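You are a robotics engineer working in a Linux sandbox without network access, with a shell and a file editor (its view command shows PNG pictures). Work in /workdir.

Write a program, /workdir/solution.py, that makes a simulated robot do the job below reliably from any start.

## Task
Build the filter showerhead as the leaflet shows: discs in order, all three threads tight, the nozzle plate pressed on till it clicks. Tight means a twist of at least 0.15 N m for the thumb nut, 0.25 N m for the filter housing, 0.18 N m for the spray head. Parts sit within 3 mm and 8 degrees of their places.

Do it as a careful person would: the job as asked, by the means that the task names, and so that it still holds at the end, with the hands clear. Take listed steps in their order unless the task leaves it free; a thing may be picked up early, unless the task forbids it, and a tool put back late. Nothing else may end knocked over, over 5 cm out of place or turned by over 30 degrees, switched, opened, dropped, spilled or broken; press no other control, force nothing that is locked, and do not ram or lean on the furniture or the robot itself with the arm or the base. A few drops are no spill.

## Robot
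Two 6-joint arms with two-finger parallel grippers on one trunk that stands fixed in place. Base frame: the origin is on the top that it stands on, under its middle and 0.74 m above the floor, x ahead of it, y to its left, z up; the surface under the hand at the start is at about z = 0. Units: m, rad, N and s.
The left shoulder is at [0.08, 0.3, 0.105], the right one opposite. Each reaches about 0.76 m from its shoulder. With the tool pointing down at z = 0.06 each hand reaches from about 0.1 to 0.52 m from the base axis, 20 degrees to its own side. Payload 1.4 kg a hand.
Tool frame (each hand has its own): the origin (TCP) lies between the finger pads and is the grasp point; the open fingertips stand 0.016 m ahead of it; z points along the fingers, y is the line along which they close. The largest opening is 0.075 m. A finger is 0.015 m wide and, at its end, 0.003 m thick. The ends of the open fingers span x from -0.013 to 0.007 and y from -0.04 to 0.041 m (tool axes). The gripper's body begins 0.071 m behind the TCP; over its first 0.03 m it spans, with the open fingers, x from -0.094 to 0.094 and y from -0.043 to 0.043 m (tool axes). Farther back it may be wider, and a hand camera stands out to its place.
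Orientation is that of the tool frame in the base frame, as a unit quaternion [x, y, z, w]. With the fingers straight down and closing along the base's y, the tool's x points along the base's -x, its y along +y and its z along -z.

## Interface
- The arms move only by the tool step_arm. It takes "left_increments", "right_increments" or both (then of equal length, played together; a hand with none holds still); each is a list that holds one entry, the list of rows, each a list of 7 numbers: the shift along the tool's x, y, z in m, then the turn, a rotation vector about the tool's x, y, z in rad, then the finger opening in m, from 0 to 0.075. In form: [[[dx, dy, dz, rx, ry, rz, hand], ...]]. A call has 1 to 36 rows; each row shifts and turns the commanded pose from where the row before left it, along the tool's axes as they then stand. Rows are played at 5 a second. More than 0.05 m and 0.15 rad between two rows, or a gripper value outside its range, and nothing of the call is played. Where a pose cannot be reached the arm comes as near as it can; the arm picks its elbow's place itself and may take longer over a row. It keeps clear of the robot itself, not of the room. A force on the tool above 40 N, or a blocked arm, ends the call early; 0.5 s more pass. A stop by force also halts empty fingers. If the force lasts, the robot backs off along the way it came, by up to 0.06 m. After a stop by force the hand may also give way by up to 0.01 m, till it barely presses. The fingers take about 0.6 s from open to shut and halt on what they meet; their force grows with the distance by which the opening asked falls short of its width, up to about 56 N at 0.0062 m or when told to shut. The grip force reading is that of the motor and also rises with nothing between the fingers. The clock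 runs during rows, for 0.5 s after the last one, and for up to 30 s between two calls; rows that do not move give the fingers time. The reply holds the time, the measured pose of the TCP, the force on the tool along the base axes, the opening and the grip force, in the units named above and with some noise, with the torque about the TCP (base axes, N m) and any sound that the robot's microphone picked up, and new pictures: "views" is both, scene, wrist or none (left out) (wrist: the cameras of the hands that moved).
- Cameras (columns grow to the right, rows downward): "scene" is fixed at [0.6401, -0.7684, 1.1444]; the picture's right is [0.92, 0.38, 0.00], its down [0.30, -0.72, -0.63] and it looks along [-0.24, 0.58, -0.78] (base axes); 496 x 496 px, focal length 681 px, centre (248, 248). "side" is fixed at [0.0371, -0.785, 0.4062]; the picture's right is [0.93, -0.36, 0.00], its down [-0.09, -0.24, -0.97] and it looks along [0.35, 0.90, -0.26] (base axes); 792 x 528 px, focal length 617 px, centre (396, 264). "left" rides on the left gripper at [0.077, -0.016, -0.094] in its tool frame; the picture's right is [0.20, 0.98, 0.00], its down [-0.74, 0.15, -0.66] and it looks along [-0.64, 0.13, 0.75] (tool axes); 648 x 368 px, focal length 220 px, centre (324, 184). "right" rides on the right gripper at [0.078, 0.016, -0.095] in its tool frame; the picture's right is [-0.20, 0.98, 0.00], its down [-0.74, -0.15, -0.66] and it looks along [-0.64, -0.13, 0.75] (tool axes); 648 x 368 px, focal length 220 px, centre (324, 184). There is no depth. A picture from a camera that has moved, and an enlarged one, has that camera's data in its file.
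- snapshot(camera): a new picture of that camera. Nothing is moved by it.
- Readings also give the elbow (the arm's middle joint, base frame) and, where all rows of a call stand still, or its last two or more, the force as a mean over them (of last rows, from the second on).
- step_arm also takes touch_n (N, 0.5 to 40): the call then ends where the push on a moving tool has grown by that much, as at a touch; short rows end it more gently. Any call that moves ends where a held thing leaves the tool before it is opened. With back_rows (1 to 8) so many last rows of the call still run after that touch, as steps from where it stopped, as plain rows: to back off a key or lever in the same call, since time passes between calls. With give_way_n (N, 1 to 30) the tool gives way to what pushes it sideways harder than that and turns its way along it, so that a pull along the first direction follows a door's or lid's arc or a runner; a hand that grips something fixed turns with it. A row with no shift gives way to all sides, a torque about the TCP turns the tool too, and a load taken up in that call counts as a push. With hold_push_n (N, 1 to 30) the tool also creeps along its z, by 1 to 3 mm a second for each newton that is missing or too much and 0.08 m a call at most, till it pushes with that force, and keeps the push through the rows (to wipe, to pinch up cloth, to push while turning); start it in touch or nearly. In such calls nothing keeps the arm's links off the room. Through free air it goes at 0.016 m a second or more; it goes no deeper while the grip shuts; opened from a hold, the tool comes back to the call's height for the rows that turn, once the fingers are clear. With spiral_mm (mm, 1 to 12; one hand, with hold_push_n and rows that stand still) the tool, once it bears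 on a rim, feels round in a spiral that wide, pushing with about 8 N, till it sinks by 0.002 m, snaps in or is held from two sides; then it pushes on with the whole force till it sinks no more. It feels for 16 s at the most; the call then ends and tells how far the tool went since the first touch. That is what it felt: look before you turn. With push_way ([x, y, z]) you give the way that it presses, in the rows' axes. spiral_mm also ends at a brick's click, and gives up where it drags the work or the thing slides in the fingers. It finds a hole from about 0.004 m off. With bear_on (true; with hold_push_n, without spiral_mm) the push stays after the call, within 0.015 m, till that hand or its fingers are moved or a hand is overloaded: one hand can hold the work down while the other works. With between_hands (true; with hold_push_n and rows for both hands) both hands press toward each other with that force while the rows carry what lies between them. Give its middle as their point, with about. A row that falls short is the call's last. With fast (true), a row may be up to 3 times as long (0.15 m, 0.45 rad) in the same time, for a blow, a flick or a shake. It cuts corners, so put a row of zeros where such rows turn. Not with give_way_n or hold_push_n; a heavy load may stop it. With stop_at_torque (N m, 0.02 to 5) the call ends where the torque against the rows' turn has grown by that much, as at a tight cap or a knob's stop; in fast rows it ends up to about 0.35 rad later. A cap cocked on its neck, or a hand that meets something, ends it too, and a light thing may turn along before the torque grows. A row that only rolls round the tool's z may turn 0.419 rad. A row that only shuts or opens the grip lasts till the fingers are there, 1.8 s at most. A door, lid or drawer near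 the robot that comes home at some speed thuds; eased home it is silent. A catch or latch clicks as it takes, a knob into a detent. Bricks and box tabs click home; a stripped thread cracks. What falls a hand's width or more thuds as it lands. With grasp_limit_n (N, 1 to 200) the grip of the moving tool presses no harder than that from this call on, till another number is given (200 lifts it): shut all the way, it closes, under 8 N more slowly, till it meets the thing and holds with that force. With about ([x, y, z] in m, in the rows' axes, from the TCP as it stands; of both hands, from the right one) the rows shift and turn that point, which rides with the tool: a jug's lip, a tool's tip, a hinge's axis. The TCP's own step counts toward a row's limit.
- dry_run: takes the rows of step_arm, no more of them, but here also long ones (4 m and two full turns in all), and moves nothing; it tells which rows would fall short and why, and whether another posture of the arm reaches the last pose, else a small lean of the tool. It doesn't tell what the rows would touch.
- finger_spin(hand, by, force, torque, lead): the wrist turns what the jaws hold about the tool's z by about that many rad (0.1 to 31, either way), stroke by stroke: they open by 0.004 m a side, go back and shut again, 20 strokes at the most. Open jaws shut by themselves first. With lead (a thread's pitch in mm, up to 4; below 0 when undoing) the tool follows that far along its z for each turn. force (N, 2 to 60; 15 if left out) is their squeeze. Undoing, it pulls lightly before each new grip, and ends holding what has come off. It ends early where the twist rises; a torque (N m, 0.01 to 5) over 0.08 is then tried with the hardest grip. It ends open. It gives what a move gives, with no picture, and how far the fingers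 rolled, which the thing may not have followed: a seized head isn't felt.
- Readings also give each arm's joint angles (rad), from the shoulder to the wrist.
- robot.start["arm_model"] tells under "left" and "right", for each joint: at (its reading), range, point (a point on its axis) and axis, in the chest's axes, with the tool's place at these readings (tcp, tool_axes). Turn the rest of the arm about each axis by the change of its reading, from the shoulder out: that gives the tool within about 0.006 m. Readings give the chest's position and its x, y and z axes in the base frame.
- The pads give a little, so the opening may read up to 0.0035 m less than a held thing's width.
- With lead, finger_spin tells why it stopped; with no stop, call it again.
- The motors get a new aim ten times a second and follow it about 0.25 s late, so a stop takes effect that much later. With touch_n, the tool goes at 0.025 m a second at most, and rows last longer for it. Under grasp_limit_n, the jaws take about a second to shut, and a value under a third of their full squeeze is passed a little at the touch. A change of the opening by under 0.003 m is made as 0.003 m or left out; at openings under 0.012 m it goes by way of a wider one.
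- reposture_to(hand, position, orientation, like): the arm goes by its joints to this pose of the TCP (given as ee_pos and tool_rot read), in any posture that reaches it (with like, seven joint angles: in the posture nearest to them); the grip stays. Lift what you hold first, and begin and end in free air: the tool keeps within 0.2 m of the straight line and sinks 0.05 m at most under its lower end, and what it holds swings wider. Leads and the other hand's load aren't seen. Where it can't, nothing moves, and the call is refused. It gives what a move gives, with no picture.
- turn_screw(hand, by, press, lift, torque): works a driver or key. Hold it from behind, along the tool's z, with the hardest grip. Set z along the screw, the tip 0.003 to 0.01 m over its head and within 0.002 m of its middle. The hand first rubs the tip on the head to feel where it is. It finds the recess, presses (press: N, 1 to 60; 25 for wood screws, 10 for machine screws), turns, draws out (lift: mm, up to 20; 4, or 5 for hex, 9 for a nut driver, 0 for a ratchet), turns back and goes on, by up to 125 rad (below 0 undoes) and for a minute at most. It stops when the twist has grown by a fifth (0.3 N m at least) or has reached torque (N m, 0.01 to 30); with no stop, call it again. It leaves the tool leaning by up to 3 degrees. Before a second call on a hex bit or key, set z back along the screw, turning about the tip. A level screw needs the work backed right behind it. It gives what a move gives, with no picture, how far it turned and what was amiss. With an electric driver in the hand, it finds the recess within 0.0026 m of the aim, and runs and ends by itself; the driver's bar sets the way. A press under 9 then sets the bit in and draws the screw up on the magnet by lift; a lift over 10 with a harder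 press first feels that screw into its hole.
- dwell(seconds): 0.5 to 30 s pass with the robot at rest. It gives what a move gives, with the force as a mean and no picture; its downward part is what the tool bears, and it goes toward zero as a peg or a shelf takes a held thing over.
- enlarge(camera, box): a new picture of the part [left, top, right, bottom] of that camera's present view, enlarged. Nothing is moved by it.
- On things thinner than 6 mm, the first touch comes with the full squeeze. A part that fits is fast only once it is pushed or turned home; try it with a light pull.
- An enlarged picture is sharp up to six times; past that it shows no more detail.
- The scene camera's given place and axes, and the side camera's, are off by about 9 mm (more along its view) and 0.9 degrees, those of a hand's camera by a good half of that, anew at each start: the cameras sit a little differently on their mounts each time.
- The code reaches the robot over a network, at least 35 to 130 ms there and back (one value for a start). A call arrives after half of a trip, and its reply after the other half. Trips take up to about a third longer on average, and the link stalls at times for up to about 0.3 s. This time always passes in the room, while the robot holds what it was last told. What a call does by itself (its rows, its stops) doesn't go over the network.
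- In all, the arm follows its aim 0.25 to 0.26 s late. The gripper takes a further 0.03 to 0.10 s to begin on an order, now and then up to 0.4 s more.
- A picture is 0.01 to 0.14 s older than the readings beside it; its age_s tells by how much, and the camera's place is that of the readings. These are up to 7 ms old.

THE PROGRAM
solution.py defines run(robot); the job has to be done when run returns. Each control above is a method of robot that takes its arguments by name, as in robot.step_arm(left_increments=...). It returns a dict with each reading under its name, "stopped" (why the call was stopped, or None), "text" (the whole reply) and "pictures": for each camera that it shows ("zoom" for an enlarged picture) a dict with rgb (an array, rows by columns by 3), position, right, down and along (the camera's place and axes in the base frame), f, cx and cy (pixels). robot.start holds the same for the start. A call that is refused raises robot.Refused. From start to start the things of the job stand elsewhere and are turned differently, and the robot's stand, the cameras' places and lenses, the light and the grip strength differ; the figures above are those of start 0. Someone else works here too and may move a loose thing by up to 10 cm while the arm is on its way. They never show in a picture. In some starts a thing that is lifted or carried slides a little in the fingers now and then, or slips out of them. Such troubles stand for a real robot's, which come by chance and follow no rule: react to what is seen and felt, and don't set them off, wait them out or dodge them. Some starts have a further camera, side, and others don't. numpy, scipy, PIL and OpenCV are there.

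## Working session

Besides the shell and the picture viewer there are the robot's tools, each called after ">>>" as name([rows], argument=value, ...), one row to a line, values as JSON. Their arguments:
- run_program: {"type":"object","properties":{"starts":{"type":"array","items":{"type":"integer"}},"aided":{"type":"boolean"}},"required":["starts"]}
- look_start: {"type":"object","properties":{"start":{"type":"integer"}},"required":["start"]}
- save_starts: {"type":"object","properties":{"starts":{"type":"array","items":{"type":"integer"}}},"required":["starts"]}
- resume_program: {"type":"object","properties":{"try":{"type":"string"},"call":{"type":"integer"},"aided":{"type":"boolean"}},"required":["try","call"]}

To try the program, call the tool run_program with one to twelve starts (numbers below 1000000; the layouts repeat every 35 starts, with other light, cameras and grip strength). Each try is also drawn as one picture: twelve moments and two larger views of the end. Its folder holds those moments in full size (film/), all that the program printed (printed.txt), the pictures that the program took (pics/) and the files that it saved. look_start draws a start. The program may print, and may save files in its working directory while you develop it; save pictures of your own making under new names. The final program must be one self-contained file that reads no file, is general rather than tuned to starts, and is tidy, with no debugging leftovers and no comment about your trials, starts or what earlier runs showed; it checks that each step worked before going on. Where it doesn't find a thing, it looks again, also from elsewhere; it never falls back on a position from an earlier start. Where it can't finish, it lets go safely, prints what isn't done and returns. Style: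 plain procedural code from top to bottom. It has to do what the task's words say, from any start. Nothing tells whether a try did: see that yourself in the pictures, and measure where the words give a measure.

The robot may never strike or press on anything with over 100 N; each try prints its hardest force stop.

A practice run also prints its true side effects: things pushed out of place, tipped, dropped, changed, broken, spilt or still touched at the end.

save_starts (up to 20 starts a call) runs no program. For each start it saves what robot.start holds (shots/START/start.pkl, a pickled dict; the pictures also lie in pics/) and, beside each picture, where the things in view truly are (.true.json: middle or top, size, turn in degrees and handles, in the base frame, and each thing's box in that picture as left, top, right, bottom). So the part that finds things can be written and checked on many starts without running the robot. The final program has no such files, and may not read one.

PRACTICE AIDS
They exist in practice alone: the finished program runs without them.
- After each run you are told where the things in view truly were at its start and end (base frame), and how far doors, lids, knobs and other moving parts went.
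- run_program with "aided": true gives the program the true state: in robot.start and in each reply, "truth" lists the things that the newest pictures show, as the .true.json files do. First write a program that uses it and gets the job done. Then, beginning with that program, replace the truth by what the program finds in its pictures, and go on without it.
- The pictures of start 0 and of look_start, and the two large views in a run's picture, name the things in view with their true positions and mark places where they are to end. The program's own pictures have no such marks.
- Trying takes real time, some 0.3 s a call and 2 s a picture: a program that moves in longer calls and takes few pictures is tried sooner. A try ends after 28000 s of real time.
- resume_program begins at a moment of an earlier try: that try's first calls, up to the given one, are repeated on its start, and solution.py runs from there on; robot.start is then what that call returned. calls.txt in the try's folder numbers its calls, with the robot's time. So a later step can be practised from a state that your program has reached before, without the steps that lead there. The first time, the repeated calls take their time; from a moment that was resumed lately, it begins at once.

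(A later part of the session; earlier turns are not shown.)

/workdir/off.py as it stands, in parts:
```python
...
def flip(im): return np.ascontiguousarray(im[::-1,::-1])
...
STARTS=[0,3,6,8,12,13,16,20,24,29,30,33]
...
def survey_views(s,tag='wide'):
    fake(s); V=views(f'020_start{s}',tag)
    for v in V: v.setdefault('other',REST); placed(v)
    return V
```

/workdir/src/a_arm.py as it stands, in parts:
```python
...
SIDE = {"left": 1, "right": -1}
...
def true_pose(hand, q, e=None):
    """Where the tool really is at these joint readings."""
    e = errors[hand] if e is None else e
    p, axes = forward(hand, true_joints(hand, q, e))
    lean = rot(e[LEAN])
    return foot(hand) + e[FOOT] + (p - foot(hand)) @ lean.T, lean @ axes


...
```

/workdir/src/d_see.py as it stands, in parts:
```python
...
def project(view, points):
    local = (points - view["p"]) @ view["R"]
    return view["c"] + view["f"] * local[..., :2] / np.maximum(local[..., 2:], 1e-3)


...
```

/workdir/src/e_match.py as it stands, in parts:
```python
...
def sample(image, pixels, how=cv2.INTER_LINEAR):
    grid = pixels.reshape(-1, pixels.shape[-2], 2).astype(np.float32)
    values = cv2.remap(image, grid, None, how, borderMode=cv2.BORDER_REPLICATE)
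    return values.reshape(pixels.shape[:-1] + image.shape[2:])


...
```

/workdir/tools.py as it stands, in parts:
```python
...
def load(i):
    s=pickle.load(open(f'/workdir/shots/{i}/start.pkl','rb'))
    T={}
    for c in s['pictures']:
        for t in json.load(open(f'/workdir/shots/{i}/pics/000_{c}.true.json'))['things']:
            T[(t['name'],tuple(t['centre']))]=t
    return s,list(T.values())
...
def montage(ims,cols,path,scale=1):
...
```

```bash
cd /workdir && cat src/dev.py x0.py e8.py e9.py off.py
```

```text
# ---- development only
import pickle, time, os
np.set_printoptions(precision=4,suppress=True,linewidth=200)
rad=np.radians
LOG=[]
_command=command
def command(name,**kw):
    r=_command(name,**kw); state['n']=state.get('n',0)+1
    LOG.append((state['n'],name,kw,{k:v for k,v in r.items() if k not in('pictures','truth')}))
    if r.get('stopped'): print('STOP',state['n'],r['stopped'])
    for l in r["text"].split("\n") if name!="dry_run" and not r.get("stopped") else []:
        if 'sound' in l or 'heard' in l or 'reach' in l or 'commanded' in l: print('  TEXT',state['n'],l[:250])
    for t in r.get('truth',[]) or []: state.setdefault('truth',{})[t['name']]=t
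    return r
def dev_init(robot):
    state.update(robot=robot,reply=robot.start)
    for h in SIDE:
        errors[h]=USUAL.copy(); aim[h]=(reading(h,'ee_pos'),Rotation.from_quat(reading(h,'tool_rot')).as_matrix()); opening[h]=WIDE; load[h]=()
def checkpoint(tag):
    state['reply']={k:v for k,v in state['reply'].items() if k!='pictures'}; pickle.dump(({k:v for k,v in state.items() if k not in('robot',)},errors,aim,opening,load),open(f'ck_{tag}.pkl','wb')); print('checkpoint',tag,'call',state['n'],'t',state['reply']['t'])
def restore(robot,path):
    s,*rest=pickle.load(open('/workdir/runs/'+path,'rb')); state.update(s,robot=robot)
    for a,b in zip((errors,aim,opening,load),rest): a.update(b)
    if 'reply' not in s: command('dwell',seconds=0.5)
def truth_world(T):
    C={}
    for i,t in enumerate(T):
        x,y,_=t['centre']; a=rad(t['yaw'])
        if t['name']=='leaflet':
            C['leaflet']=[(x+s*np.cos(a)-d*np.sin(a),y+s*np.sin(a)+d*np.cos(a),0.03,z) for s in np.linspace(-0.2,0.2,11) for d,z in ((-0.07,0.1),(-0.02,0.2),(0.03,0.27))]
        elif t['name']=='filter housing': C[t['name']]=[(x,y,0.07,0.06)]
        else: C[t['name']+('2' if t['name'] in C else '')]=[(x,y,t['size'][0]/2,t['foot_top_z'][1])]
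    state['cyls']=C
def obstacles(): return np.array([c for v in state['cyls'].values() for c in v])
def status(h):
    e=inverse(h,*aim[h])-joints(h)
    return f"n{state['n']} p {np.round(pose(h)[0]*1000,1)} e {np.round(e*1000).astype(int)} F {reading(h,'ft_force')} M {reading(h,'moment')} w {width(h)} g {reading(h,'grasp_force')}"
def keep(tag,v):
    os.makedirs('views',exist_ok=True); pickle.dump(dict({k:x for k,x in v.items() if k in('hand','other','q','gap','f','c','rgb','p','R')},truth=state.get('truth')),open(f'views/{state["n"]:04d}_{tag}.pkl','wb')); return v
def eye_pose(h,X,heading,tilt,dist,up=0.3):
    R=tool_axes(heading,tilt); c,A=camera_at(h,np.zeros(3),R); return X-c-unit(A@[0,up,1])*dist,R
def look(h,X,tilt,dist,db=0,up=-0.25):
    X=np.array(X,float); b=bearing(h,X)+rad(db)
    for da in (0,15,-15,30,-30,45,-45,60,-60,80,-80):
      for k in (1,1.15,1.3):
        q=joints_for(h,*eye_pose(h,X,b+rad(da),rad(tilt),dist*k,up))
        if slack(q)>0.08 and clearance(h,q,obstacles(),opening[h],load[h])>0.015: travel(h,q); return True
    print('no look',X)
ST=np.array([0.4097,-0.0497,0]); CORNER=np.array([0.007,0,0.016])
def tr(name):
    r=command('step_arm',left_increments=[still('left',1)],views='both'); return [t for t in r['truth'] if t['name']==name]
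def show(name,h=None):
    for t in tr(name):
        s=f"{name} {np.round((np.array(t['centre'])-ST)*1000).astype(int)} tilt {t['tilt']} yaw {t['yaw']} size {t['size']}"
        if h: p,R=pose(h); s+=f" inhand {np.round((t['centre']-p)@R*1000,1)}"
        print(s)
def xpick(h,key,c,dia,zc,tilt,force,lead=0.001,heads=None,to=0):
    state['cyls'].pop(key,None); posts=obstacles(); best=None; gap=min(WIDE,dia+0.018)
    for da in (range(-90,91,10) if heads is None else heads):
        R=tool_axes(bearing(h,np.array(c))+rad(da) if heads is None else da,tilt); p=np.array([c[0],c[1],zc])-R@CORNER+lead*unit(R[:,2]*[1,1,0])
        Q=joints_for(h,p+np.array([[0,0,0],[0,0,0.03],[0,0,0.07]]),np.array([R]*3))
        sc=min(slack(Q).min()/0.3,clearance(h,Q,posts,gap,table=False).min()/0.02,1)-abs(da)/1000
        if best is None or sc>best[0]: best=sc,p,R,Q
    sc,p,R,Q=best; print('pick',key,round(sc,2)); opening[h]=gap
    travel(h,Q[2]); keep('pre_'+key,close_up(h,np.array(c),dia*0.8)); glide(h,p+[0,0,0.012],R); settle(h,p+[0,0,0.012],R,0.001); glide(h,p,R,step=0.004); settle(h,p,R,0.0008,4)
    fingers(h,to,force); send(h,still(h,3)); print(' grip',status(h)); p,R=pose(h)
    off=(np.array(c)-p)@R; off[1]=0; state['held']=off,R[2].copy()
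    glide(h,p+[0,0,0.07],R); load[h]=([(*off,dia/2)],)
def over(h,z,heading,tilt):
    R=tool_axes(heading,tilt); return ST+[0,0,z]-R@state['held'][0],R
def observe(h,z,tag,r=0.035,tilt=45):
    o=OTHER[h]; X=ST+[0,0,z]; look(o,X,tilt,0.2,0,up=0.1); keep(tag+'_own',close_up(h,X,r)); keep(tag+'_obs',close_up(o,X,r))
def release(h,dia):
    fingers(h,min(WIDE,dia+0.016)); load[h]=(); p,R=pose(h); glide(h,p-0.06*unit(R[:,2]*[1,1,0])+[0,0,0.02],R)
def disc(h,key,name,c,th,zc,seat,force=15,dia=0.046):
    tilt=rad(42); xpick(h,key,c,dia,zc,tilt,force)
    al=bearing(h,ST); p,R=over(h,0.174+th/2,al,tilt); travel(h,joints_for(h,p,R)); settle(h,p,R); observe(h,0.175,key[:6]); show(name,h)
    if seat:
        p,R=over(h,seat+th/2-0.001,al,tilt); glide(h,p,R,step=0.004); print(status(h)); release(h,dia); show(name)
def run(robot):
    restore(robot,'014_start0/ck_a.pkl'); T={t['name']:t for t in pickle.load(open('/workdir/T0.pkl','rb'))}
    h='right'; tilt=rad(50); xpick(h,'housing seal',T['housing seal']['centre'],0.059,0.011,tilt,200,heads=[0.],to=0.052); show('housing seal',h)
    al=bearing(h,ST); p,R=over(h,0.18,al,tilt); travel(h,joints_for(h,p,R)); settle(h,p,R); observe(h,0.175,'seal'); show('housing seal',h)
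    if width(h)<0.04: return
    p,R=over(h,0.084,al,tilt); glide(h,p,R,step=0.008); settle(h,p,R); print(status(h)); fingers(h,0.057); print(status(h)); observe(h,0.075,'seal2',0.04); show('housing seal',h)
    p,R=over(h,0.068,al,tilt); glide(h,p,R,step=0.002); print(status(h)); observe(h,0.07,'seal3',0.04); show('housing seal',h)
    release(h,0.059); show('housing seal'); travel(h,REST); travel('left',REST); checkpoint('seal')
    disc('left','mesh screen2','mesh screen',[0.247,0.054,0.004],0.008,-0.0005,0.074); z=0.082
    for n in ('copper','calcium','carbon','clay','zeolite'):
        n+=' filter disc'; travel('right',REST); disc('left',n,n,T[n]['centre'],0.013,0.001,z); z+=0.013
    travel('left',REST); disc('right','mesh screen','mesh screen',[0.548,-0.107,0.004],0.008,-0.0005,z); travel('right',REST); checkpoint('discs')
    disc('left','thumb nut','thumb nut',T['thumb nut']['centre'],0.013,0.001,0,dia=0.028); checkpoint('nut')
SURVEY = np.array([[-0.3,-0.3,1.7,1.3,0.3,-1.1],[0,-0.3,1.8,1.2,0.5,-1.7],[0.2,-0.2,1.4,1.4,0.6,-1.9],[1,-0.1,1.7,1.4,1,-1.2],[1.1,-0.5,1.9,1.3,0.4,-1.8],[0.4,-0.5,1.8,1.3,0.2,-1.2],[-0.2,-0.45,1.8,1.35,0,0],[-0.6,-0.4,1.8,1.3,-0.4,1.4]])
def run(robot):
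    begin(robot); state['n']=0; state['cyls']={'x':[(0.4,0.05,0.2,0.05)]}
    for h in SIDE: keep('start',view_of(h,robot.start['pictures'][h])); state['n']+=1
    for h in SIDE: follow(h,np.linspace(joints(h),REST,9)[1:])
    for h in SIDE:
        for i,q in enumerate(SURVEY):
            travel(h,q*[SIDE[h],1,1,1,SIDE[h],SIDE[h]]); keep('wide',snapshot(h))
            if i in (1,2,4): p,R=pose(h); keep('tips',close_up(h,p+R@[0.007,0,0.016],0.035))
        travel(h,REST)
import pickle,sys,numpy as np,glob
exec(''.join(open(f).read() for f in sorted(glob.glob('/workdir/src/[a-z]_*.py'))+['/workdir/src/dev.py']))
from tools import montage
class Rb: pass
def fake(start):
    r=Rb(); r.start=pickle.load(open(f'/workdir/shots/{start}/start.pkl','rb')); begin(r)
def views(run,tag='*'): return [dict(pickle.load(open(f,'rb')),name=f.split('/')[-1][:-4]) for f in sorted(glob.glob(f'/workdir/runs/{run}{"*" if len(run)==3 else ""}/views/*_{tag}.pkl'))]
def flip(im): return np.ascontiguousarray(im[::-1,::-1])
def draw(v,X,col=(255,0,0),im=None,k=1):
    if im is None: im=cv2.resize(v['rgb'],None,fx=k,fy=k,interpolation=cv2.INTER_CUBIC)
    for u in (project(v,X)+0.5)*k-0.5:
        if abs(u).max()<5000: cv2.circle(im,tuple(np.round(u*16).astype(int)),8,col,-1,cv2.LINE_AA,4)
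    return im
def gridpic(v,o,ax,r,z0,z1,s=0.0001,every=0.005):
    ax=np.array(ax,float); u=unit(np.cross(ax,v['p']-o))
    a,z=np.meshgrid(np.arange(-r,r,s),np.arange(z1,z0,-s)); m=project(v,o+a[...,None]*u+z[...,None]*ax).astype(np.float32)
    im=cv2.remap(v['rgb'],m,None,2)
    for k in range(int(np.ceil(z0/every)),int(z1/every)+1):
        i=min(im.shape[0]-1,int(round((z1-k*every)/s))); im[i,::5]=(255,0,0); cv2.putText(im,str(round(k*every*1000)),(0,i),0,0.4,(255,255,0))
    for k in range(-int(r/every),int(r/every)+1): im[::5,min(im.shape[1]-1,int(round((r+k*every)/s)))]=(255,0,0)
    return im
def bundle(V,shapefn,d0,p0,ax0=UP,sp=(0.01,0.01,1e-5),sa=1e-5,sd=0.002,reaches=(12,8,5,3,2,1.5,1.5),group=None,sv=(0.001,0.003)):
    """dims d (mm), pose, per-view perturbation"""
    d0=np.array(d0,float); n=len(d0); group=group or list(range(len(V))); G=max(group)+1
    sig=np.r_[np.ones(n)*sd*1000,sp,[sa]*3,np.tile([sv[0]]*3+[sv[1]]*3,G)]; x=np.zeros(len(sig))
    def un(x):
        y=x*sig; W=[dict(v,p=v['p']+y[n+6+6*g:n+9+6*g],R=rot(y[n+9+6*g:n+12+6*g])@v['R']) for v,g in zip(V,group)]
        return d0+y[:n],np.array(p0)+y[n:n+3],rot(y[n+3:n+6]),W
    def sh(d): return np.array(shapefn(*d),float)*[0.001,0.001,1]
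    for v in V: soft(v)
    for w in reaches:
        d,p,A,W=un(x); S=sh(d); M=[]
        for v in W:
            ax=A@ax0; P,nr=contour(v,S,p,ax); E,wt=edges(v,project(v,p+P),nr,w)
            z=P@ax; rad_=P-z[:,None]*ax; r=norm(rad_); rz=np.c_[r,z]
            a,b=S[:-1,:2],S[1:,:2]; t=np.clip(((rz[:,None]-a)*(b-a)).sum(-1)/(((b-a)**2).sum(-1)+1e-14),0,1); k=norm(a+t[...,None]*(b-a)-rz[:,None]).argmin(1)
            M.append((unit(rad_)@A,k,t[np.arange(len(k)),k],nr,E,wt))
        def f(x):
            d,p,A,W=un(x); S=sh(d); out=[]
            for v,(u,k,t,nr,E,wt) in zip(W,M):
                rz=S[k,:2]+t[:,None]*(S[k+1,:2]-S[k,:2]); X=p+(u*rz[:,:1]+rz[:,1:]*ax0)@A.T
                out.append(((project(v,X)-E)*nr).sum(1)*wt)
            return np.r_[np.concatenate(out),0.3*np.repeat(x,10)]
        r=least_squares(f,x,loss='cauchy',f_scale=max(0.6,w/4),max_nfev=15); x=r.x
    d,p,A,W=un(x); print('dims',np.round(d,2),'p',np.round(p*1000,1),'ax',np.round(A@ax0,3),'res',np.median(abs(r.fun)).round(2))
    return d,p,A@ax0,W,[flip(draw(v,p+contour(v,sh(d),p,A@ax0)[0])) for v in W]
def top(v,c,z,r=0.07,s=0.0004):
    x,y=np.meshgrid(np.arange(-r,r,s),np.arange(r,-r,-s)); m=project(v,np.stack([x+c[0],y+c[1],0*x+z],-1)).astype(np.float32); im=cv2.remap(v['rgb'],m,None,2)
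    k=int(0.01/s+.5); im[::k,::3]=255; im[::3,::k]=255
    return im
STARTS=[0,3,6,8,12,13,16,20,24,29,30,33]
WORLD=pickle.load(open('/workdir/W.pkl','rb'))
def survey_views(s,tag='wide'):
    fake(s); V=views(f'020_start{s}',tag)
    for v in V: v.setdefault('other',REST); placed(v)
    return V
```

```bash
cd /workdir && cat tools.py | head -40; python3 -c "
import pickle
W=pickle.load(open('W.pkl','rb'))
print(type(W), list(W)[:5])
for t in W[0]: print(t)
" | cut -c1-260; ls runs/020_start0/views | head -30
```

```text
import numpy as np, cv2, pickle, json
from PIL import Image
def proj(p,X):
    d=np.asarray(X,float)-p['position']
    z=d@p['along']
    return np.stack([p['cx']+p['f']*(d@p['right'])/z,p['cy']+p['f']*(d@p['down'])/z],-1)
def load(i):
    s=pickle.load(open(f'/workdir/shots/{i}/start.pkl','rb'))
    T={}
    for c in s['pictures']:
        for t in json.load(open(f'/workdir/shots/{i}/pics/000_{c}.true.json'))['things']:
            T[(t['name'],tuple(t['centre']))]=t
    return s,list(T.values())
def loadpic(path):
    p=json.load(open(path.replace('.png','.json')))
    p={k:(np.array(v) if isinstance(v,list) else v) for k,v in p.items()}
    p['rgb']=np.array(Image.open(path).convert('RGB'))
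    return p
def montage(ims,cols,path,scale=1):
    h=max(i.shape[0] for i in ims); w=max(i.shape[1] for i in ims)
    rows=(len(ims)+cols-1)//cols
    W=np.zeros((h*rows,w*cols,3),np.uint8)
    for j,i in enumerate(ims):
        if i.ndim==2: i=np.dstack([i]*3)
        W[(j//cols)*h:(j//cols)*h+i.shape[0],(j%cols)*w:(j%cols)*w+i.shape[1]]=i
    if scale!=1: W=cv2.resize(W,None,fx=scale,fy=scale,interpolation=cv2.INTER_AREA if scale<1 else cv2.INTER_CUBIC)
    Image.fromarray(W).save(path)
def ray(p,uv):
    d=p['along']+p['right']*(uv[0]-p['cx'])/p['f']+p['down']*(uv[1]-p['cy'])/p['f']
    return d/np.linalg.norm(d)
def onz(p,uv,z):
    d=ray(p,uv); return p['position']+d*(z-p['position'][2])/d[2]
def tri(obs):
    A=0;b=0
    for p,uv in obs:
        d=ray(p,uv); M=np.eye(3)-np.outer(d,d); A=A+M; b=b+M@p['position']
    return np.linalg.solve(A,b)
<class 'list'> [[{'name': 'housing seal', 'centre': [0.332, -0.222, 0.019], 'size': [0.059, 0.059, 0.005], 'yaw': -85.0, 'tilt': 1, 'foot_top_z': [0.016, 0.023], 'box': [439, 428, 491, 461]}, {'name': 'mesh screen', 'centre': [0.548, -0.107, 0.004], 'size': [0
{'name': 'housing seal', 'centre': [0.332, -0.222, 0.019], 'size': [0.059, 0.059, 0.005], 'yaw': -85.0, 'tilt': 1, 'foot_top_z': [0.016, 0.023], 'box': [439, 428, 491, 461]}
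{'name': 'mesh screen', 'centre': [0.548, -0.107, 0.004], 'size': [0.046, 0.046, 0.008], 'yaw': 136.0, 'tilt': 0, 'foot_top_z': [0.0, 0.008], 'box': [545, 374, 576, 393]}
{'name': 'copper filter disc', 'centre': [0.422, 0.104, 0.007], 'size': [0.046, 0.046, 0.013], 'yaw': -140.0, 'tilt': 0, 'foot_top_z': [0.0, 0.013], 'box': [409, 333, 436, 351]}
{'name': 'calcium filter disc', 'centre': [0.309, 0.22, 0.007], 'size': [0.046, 0.046, 0.013], 'yaw': 124.0, 'tilt': 0, 'foot_top_z': [0.0, 0.013]}
{'name': 'carbon filter disc', 'centre': [0.504, 0.269, 0.007], 'size': [0.046, 0.046, 0.013], 'yaw': 155.0, 'tilt': 0, 'foot_top_z': [0.0, 0.013], 'box': [416, 299, 440, 313]}
{'name': 'clay filter disc', 'centre': [0.542, 0.103, 0.007], 'size': [0.046, 0.046, 0.013], 'yaw': 165.0, 'tilt': 0, 'foot_top_z': [0.0, 0.013], 'box': [473, 324, 500, 341]}
{'name': 'zeolite filter disc', 'centre': [0.411, 0.199, 0.007], 'size': [0.046, 0.046, 0.013], 'yaw': 30.0, 'tilt': 0, 'foot_top_z': [0.0, 0.013], 'box': [384, 316, 409, 332]}
{'name': 'mesh screen', 'centre': [0.247, 0.054, 0.004], 'size': [0.046, 0.046, 0.008], 'yaw': -2.0, 'tilt': 0, 'foot_top_z': [0.0, 0.008], 'box': [326, 363, 344, 381]}
{'name': 'flow limiter', 'centre': [0.33, -0.131, 0.01], 'size': [0.013, 0.013, 0.02], 'yaw': 85.0, 'tilt': 0, 'foot_top_z': [0.0, 0.021], 'box': [425, 406, 435, 424]}
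{'name': 'rubber washer', 'centre': [0.34, -0.28, 0.02], 'size': [0.021, 0.02, 0.005], 'yaw': -90.0, 'tilt': 0, 'foot_top_z': [0.017, 0.022], 'box': [486, 462, 506, 478]}
{'name': 'thumb nut', 'centre': [0.33, 0.102, 0.007], 'size': [0.028, 0.028, 0.013], 'yaw': -65.0, 'tilt': 0, 'foot_top_z': [0.0, 0.013]}
{'name': 'filter housing', 'centre': [0.605, -0.172, 0.029], 'size': [0.058, 0.058, 0.131], 'yaw': 79.0, 'tilt': 90, 'foot_top_z': [0.0, 0.058], 'box': [603, 353, 652, 421]}
{'name': 'spray head', 'centre': [0.299, -0.025, 0.031], 'size': [0.058, 0.058, 0.062], 'yaw': 76.0, 'tilt': 0, 'foot_top_z': [0.0, 0.063], 'box': [358, 343, 400, 396]}
{'name': 'nozzle plate', 'centre': [0.427, -0.155, 0.007], 'size': [0.058, 0.058, 0.013], 'yaw': -76.0, 'tilt': 0, 'foot_top_z': [0.0, 0.013], 'box': [483, 398, 529, 428]}
{'name': 'leaflet', 'centre': [0.715, 0.176, 0.133], 'size': [0.42, 0.193, 0.265], 'yaw': -90.0, 'tilt': 0, 'foot_top_z': [0.0, 0.265], 'box': [454, 162, 666, 359]}
0000_start.pkl
0001_start.pkl
0006_wide.pkl
0008_wide.pkl
0009_tips.pkl
0011_wide.pkl
0012_tips.pkl
0014_wide.pkl
0016_wide.pkl
0017_tips.pkl
0019_wide.pkl
0021_wide.pkl
0023_wide.pkl
0026_wide.pkl
0028_wide.pkl
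0029_tips.pkl
0031_wide.pkl
0032_tips.pkl
0034_wide.pkl
0036_wide.pkl
0037_tips.pkl
0039_wide.pkl
0041_wide.pkl
0043_wide.pkl
```

View /workdir/start0/pics/000_side.png

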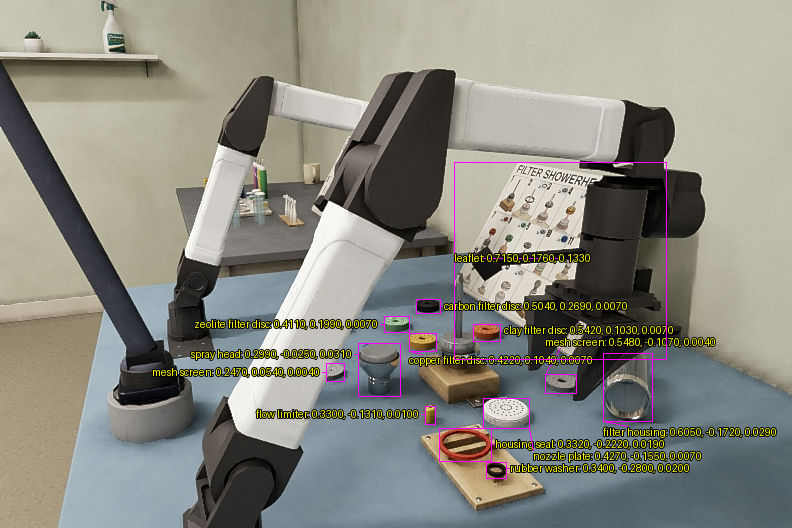

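```bash
cd /workdir && cat > t.py <<'E'
from off import *
V=survey_views(16)
montage([flip(v['rgb']) for v in V[:8]]+[flip(v['rgb']) for v in V[8:12]],3,'m.png',0.85)
E
python3 t.py
```

```text
(no output)
```

View /workdir/m.png

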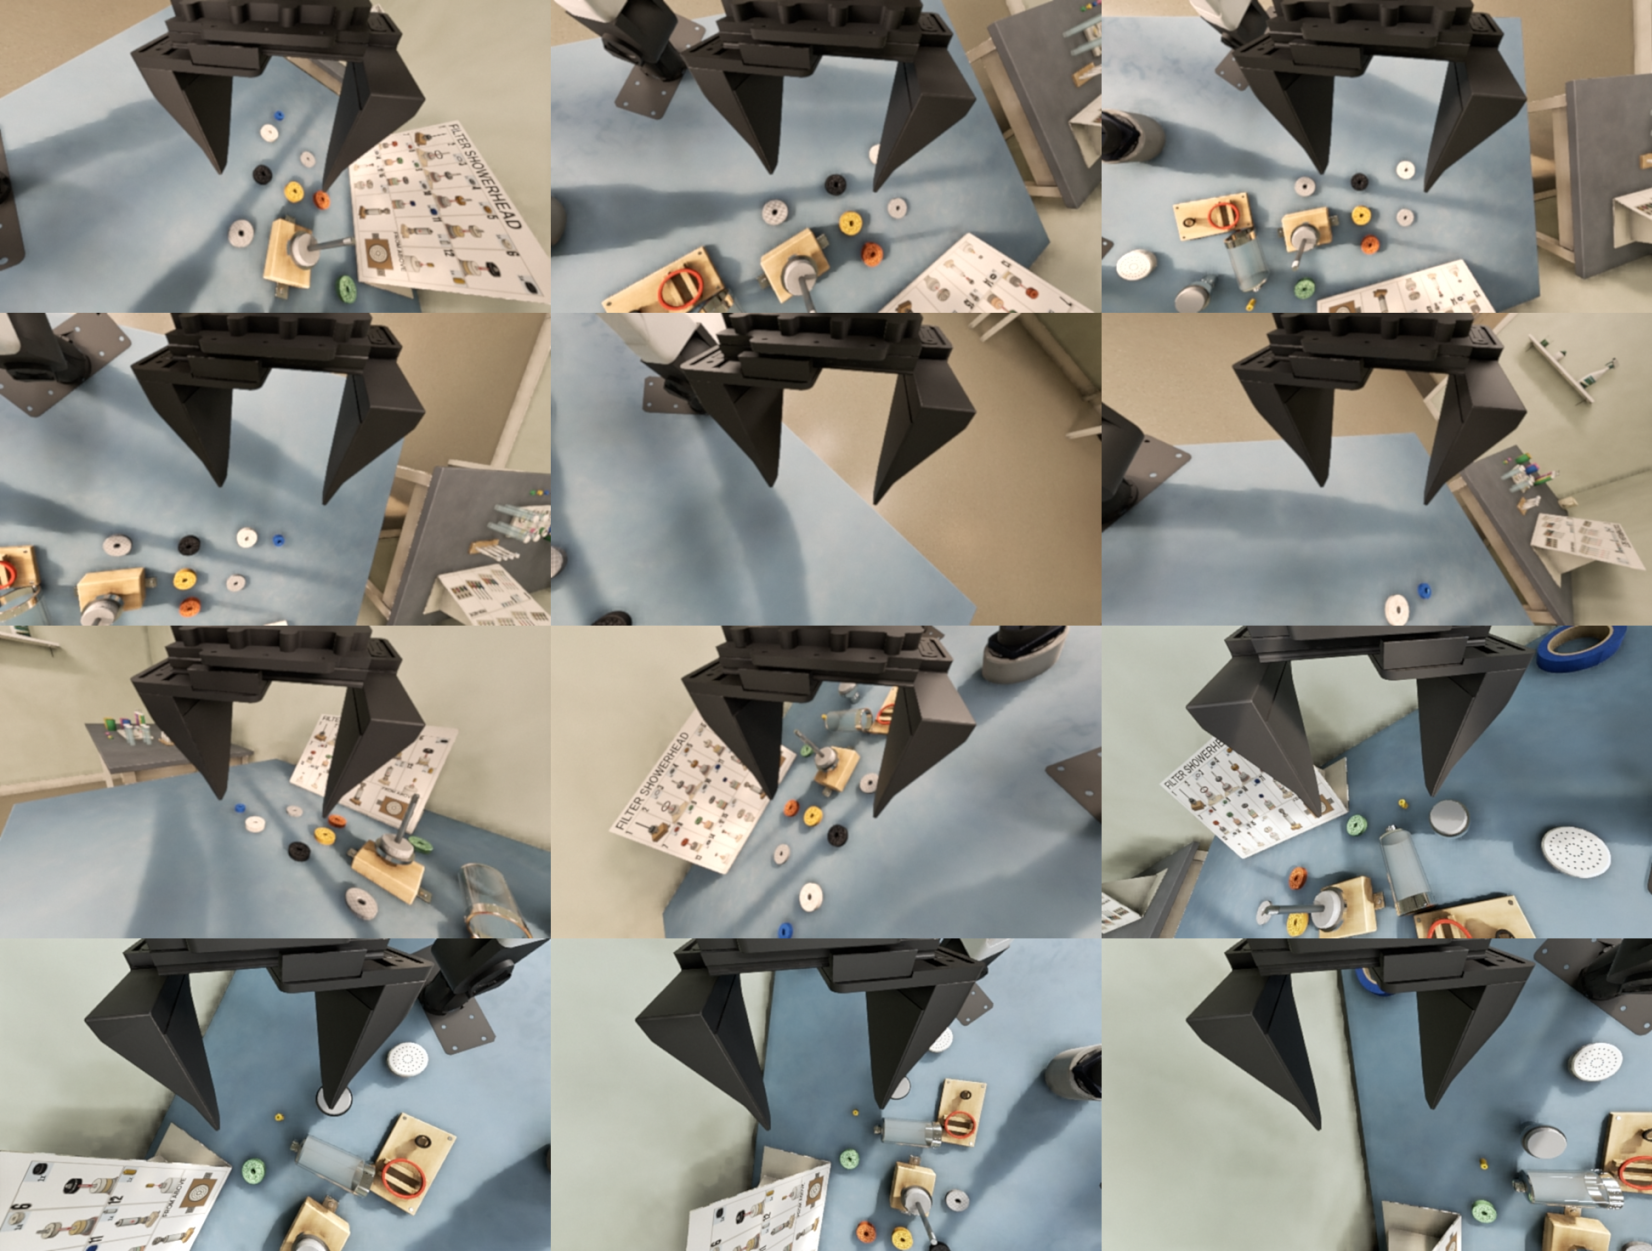

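```bash
cd /workdir && cat > t.py <<'E'
from off import *
ims=[]
for s in (0,16,20):
    V=survey_views(s,'tips')
    for v in (V[0],V[2],V[4]):
        p,R=true_pose(v['hand'],v['q'])
        X=np.array([p+R@[0.007,k*v['gap']/2,0.016] for k in (1,-1)])
        im=v['rgb'].copy()
        for u in project(v,X): cv2.circle(im,tuple(u.astype(int)),3,(255,0,0),-1)
        ims.append(flip(im)); print(s,v['hand'],v['f'],v['gap'])
montage(ims,3,'m.png',0.75)
E
python3 t.py
```

```text
0 left 678.4 0.075
0 left 678.4 0.075
0 right 679.9 0.075
16 left 684.9 0.0749
16 left 684.9 0.0749
16 right 679.9 0.0749
20 left 685.6 0.0749
20 left 685.6 0.0749
20 right 679.9 0.0749
```

View /workdir/m.png

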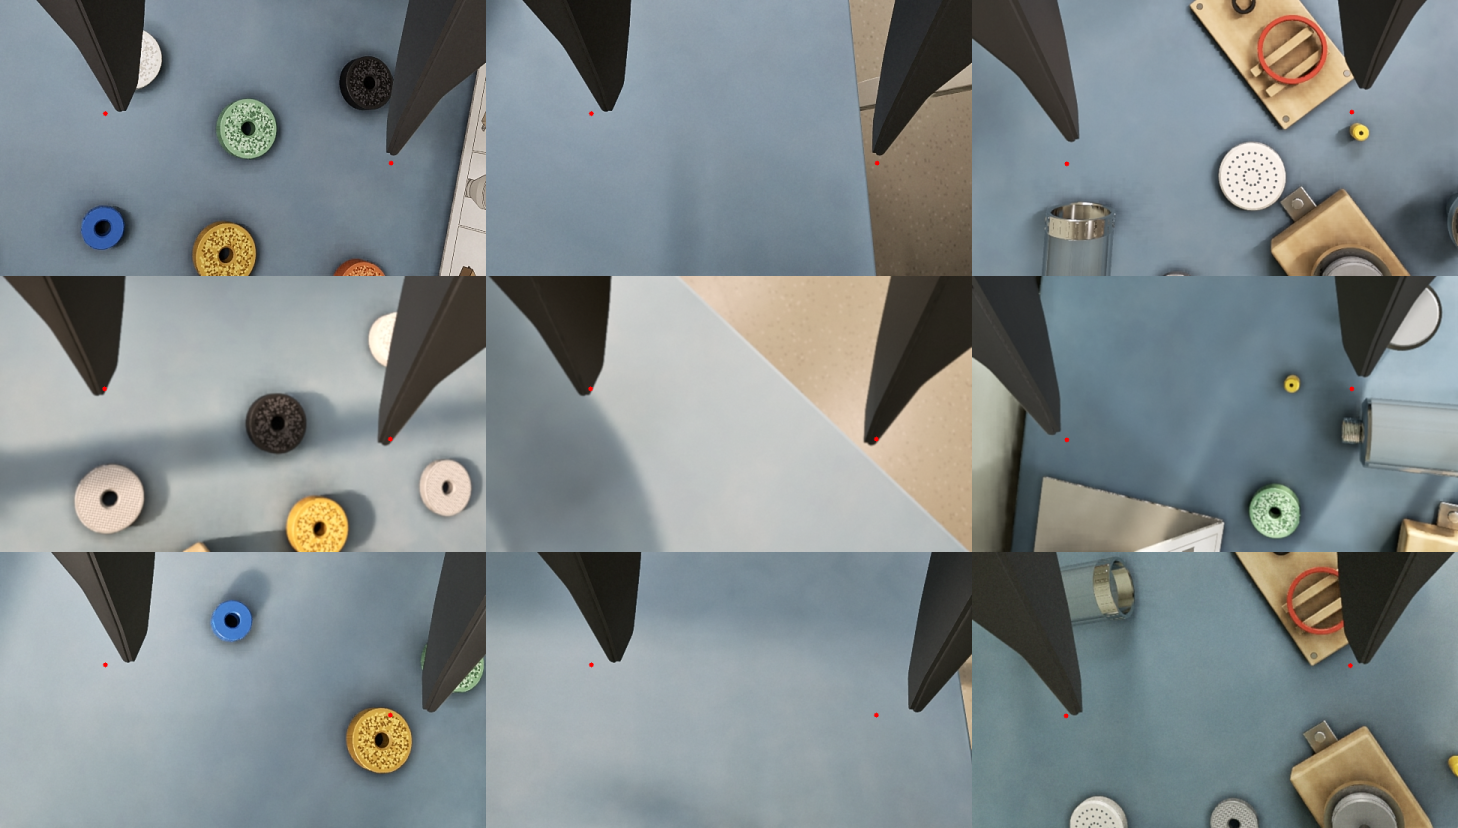

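```bash
cd /workdir && cat > t.py <<'E'
from off import *
def tips(V,k):
    g=np.median([v['rgb'].astype(np.float32).mean(2)/np.percentile(v['rgb'].mean(2),70) for v in V],0).astype(np.float32)
    v=V[0]; p,R=true_pose(v['hand'],v['q']); out=[]; ims=[]
    for s in (1,-1):
        u=project(v,p+R@[0.007,s*v['gap']/2,0.016]); r=0.13*v['f']
        grid=np.stack(np.meshgrid(np.linspace(-r,r,241),np.linspace(-r,r*1.3,277)),-1)+u
        patch=sample(g,grid,cv2.INTER_CUBIC)
        lo,hi=np.percentile(patch[-30:],12),np.median(patch[:60])
        n,lab=cv2.connectedComponents((patch<(lo+hi)/2).astype(np.uint8))
        m=lab==np.bincount(lab[-1],minlength=2)[1:].argmax()+1
        top=np.flatnonzero(m.sum(1)>6)[0]
        x=np.nonzero(m[top:top+8])[1].mean()
        out.append((np.array([grid[0,0,0]+x*2*r/240,grid[top,0,1]])-v['c'])/v['f'])
        im=np.dstack([np.clip(patch*200,0,255).astype(np.uint8)]*3).copy(); cv2.circle(im,(int(x),top),2,(255,0,0),-1); ims.append(flip(im))
    return np.array(out),ims
I=[]
for s in STARTS:
    Z=survey_views(s,'tips'); W=survey_views(s)
    for h in SIDE:
        a,i1=tips([v for v in Z if v['hand']==h],1); b,i2=tips([v for v in W if v['hand']==h],3)
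        print(s,h,((a-b)*140).round(2).ravel())
        if s in (0,16,20): I+=i1+i2
montage(I,8,'m.png',0.8)
E
python3 t.py
```

```text
0 left [-0.02 -0.15  0.02 -0.15]
0 right [-0.04 -0.15  0.08 -0.15]
3 left [-0.07 -0.15  1.39 -1.52]
3 right [-0.93 -1.97  0.01 -0.3 ]
6 left [-0.03  0.   -0.03 -0.15]
6 right [-0.13 -0.3   0.01 -0.45]
8 left [-0.04  0.    0.07 -0.15]
8 right [-0.12 -0.3  -0.02 -0.3 ]
12 left [ 0.11 -0.3   0.04 -0.  ]
12 right [-0.01 -0.15  0.03 -0.15]
13 left [ 0.04 -0.15  0.07 -0.15]
13 right [-0.09 -0.15  0.28 -0.15]
16 left [ 0.02 -0.45  0.04 -0.3 ]
16 right [ 0.13  0.   -0.05 -0.3 ]
20 left [ 0.04 -0.15  0.03 -0.15]
20 right [-0.1  -0.15 -0.04 -0.3 ]
24 left [-0.01 -0.   -0.18 -0.  ]
24 right [ 5.76 -3.19  0.02 -0.15]
29 left [-0.01 -0.3   0.06 -0.3 ]
29 right [ 0.05 -0.15 -0.03 -0.3 ]
30 left [-0.07 -0.15  0.02 -0.15]
30 right [ 0.03 -0.15  0.01 -0.15]
33 left [-0.77 -0.15  0.09 -0.46]
33 right [-0.04 -0.3   0.04 -0.15]
```

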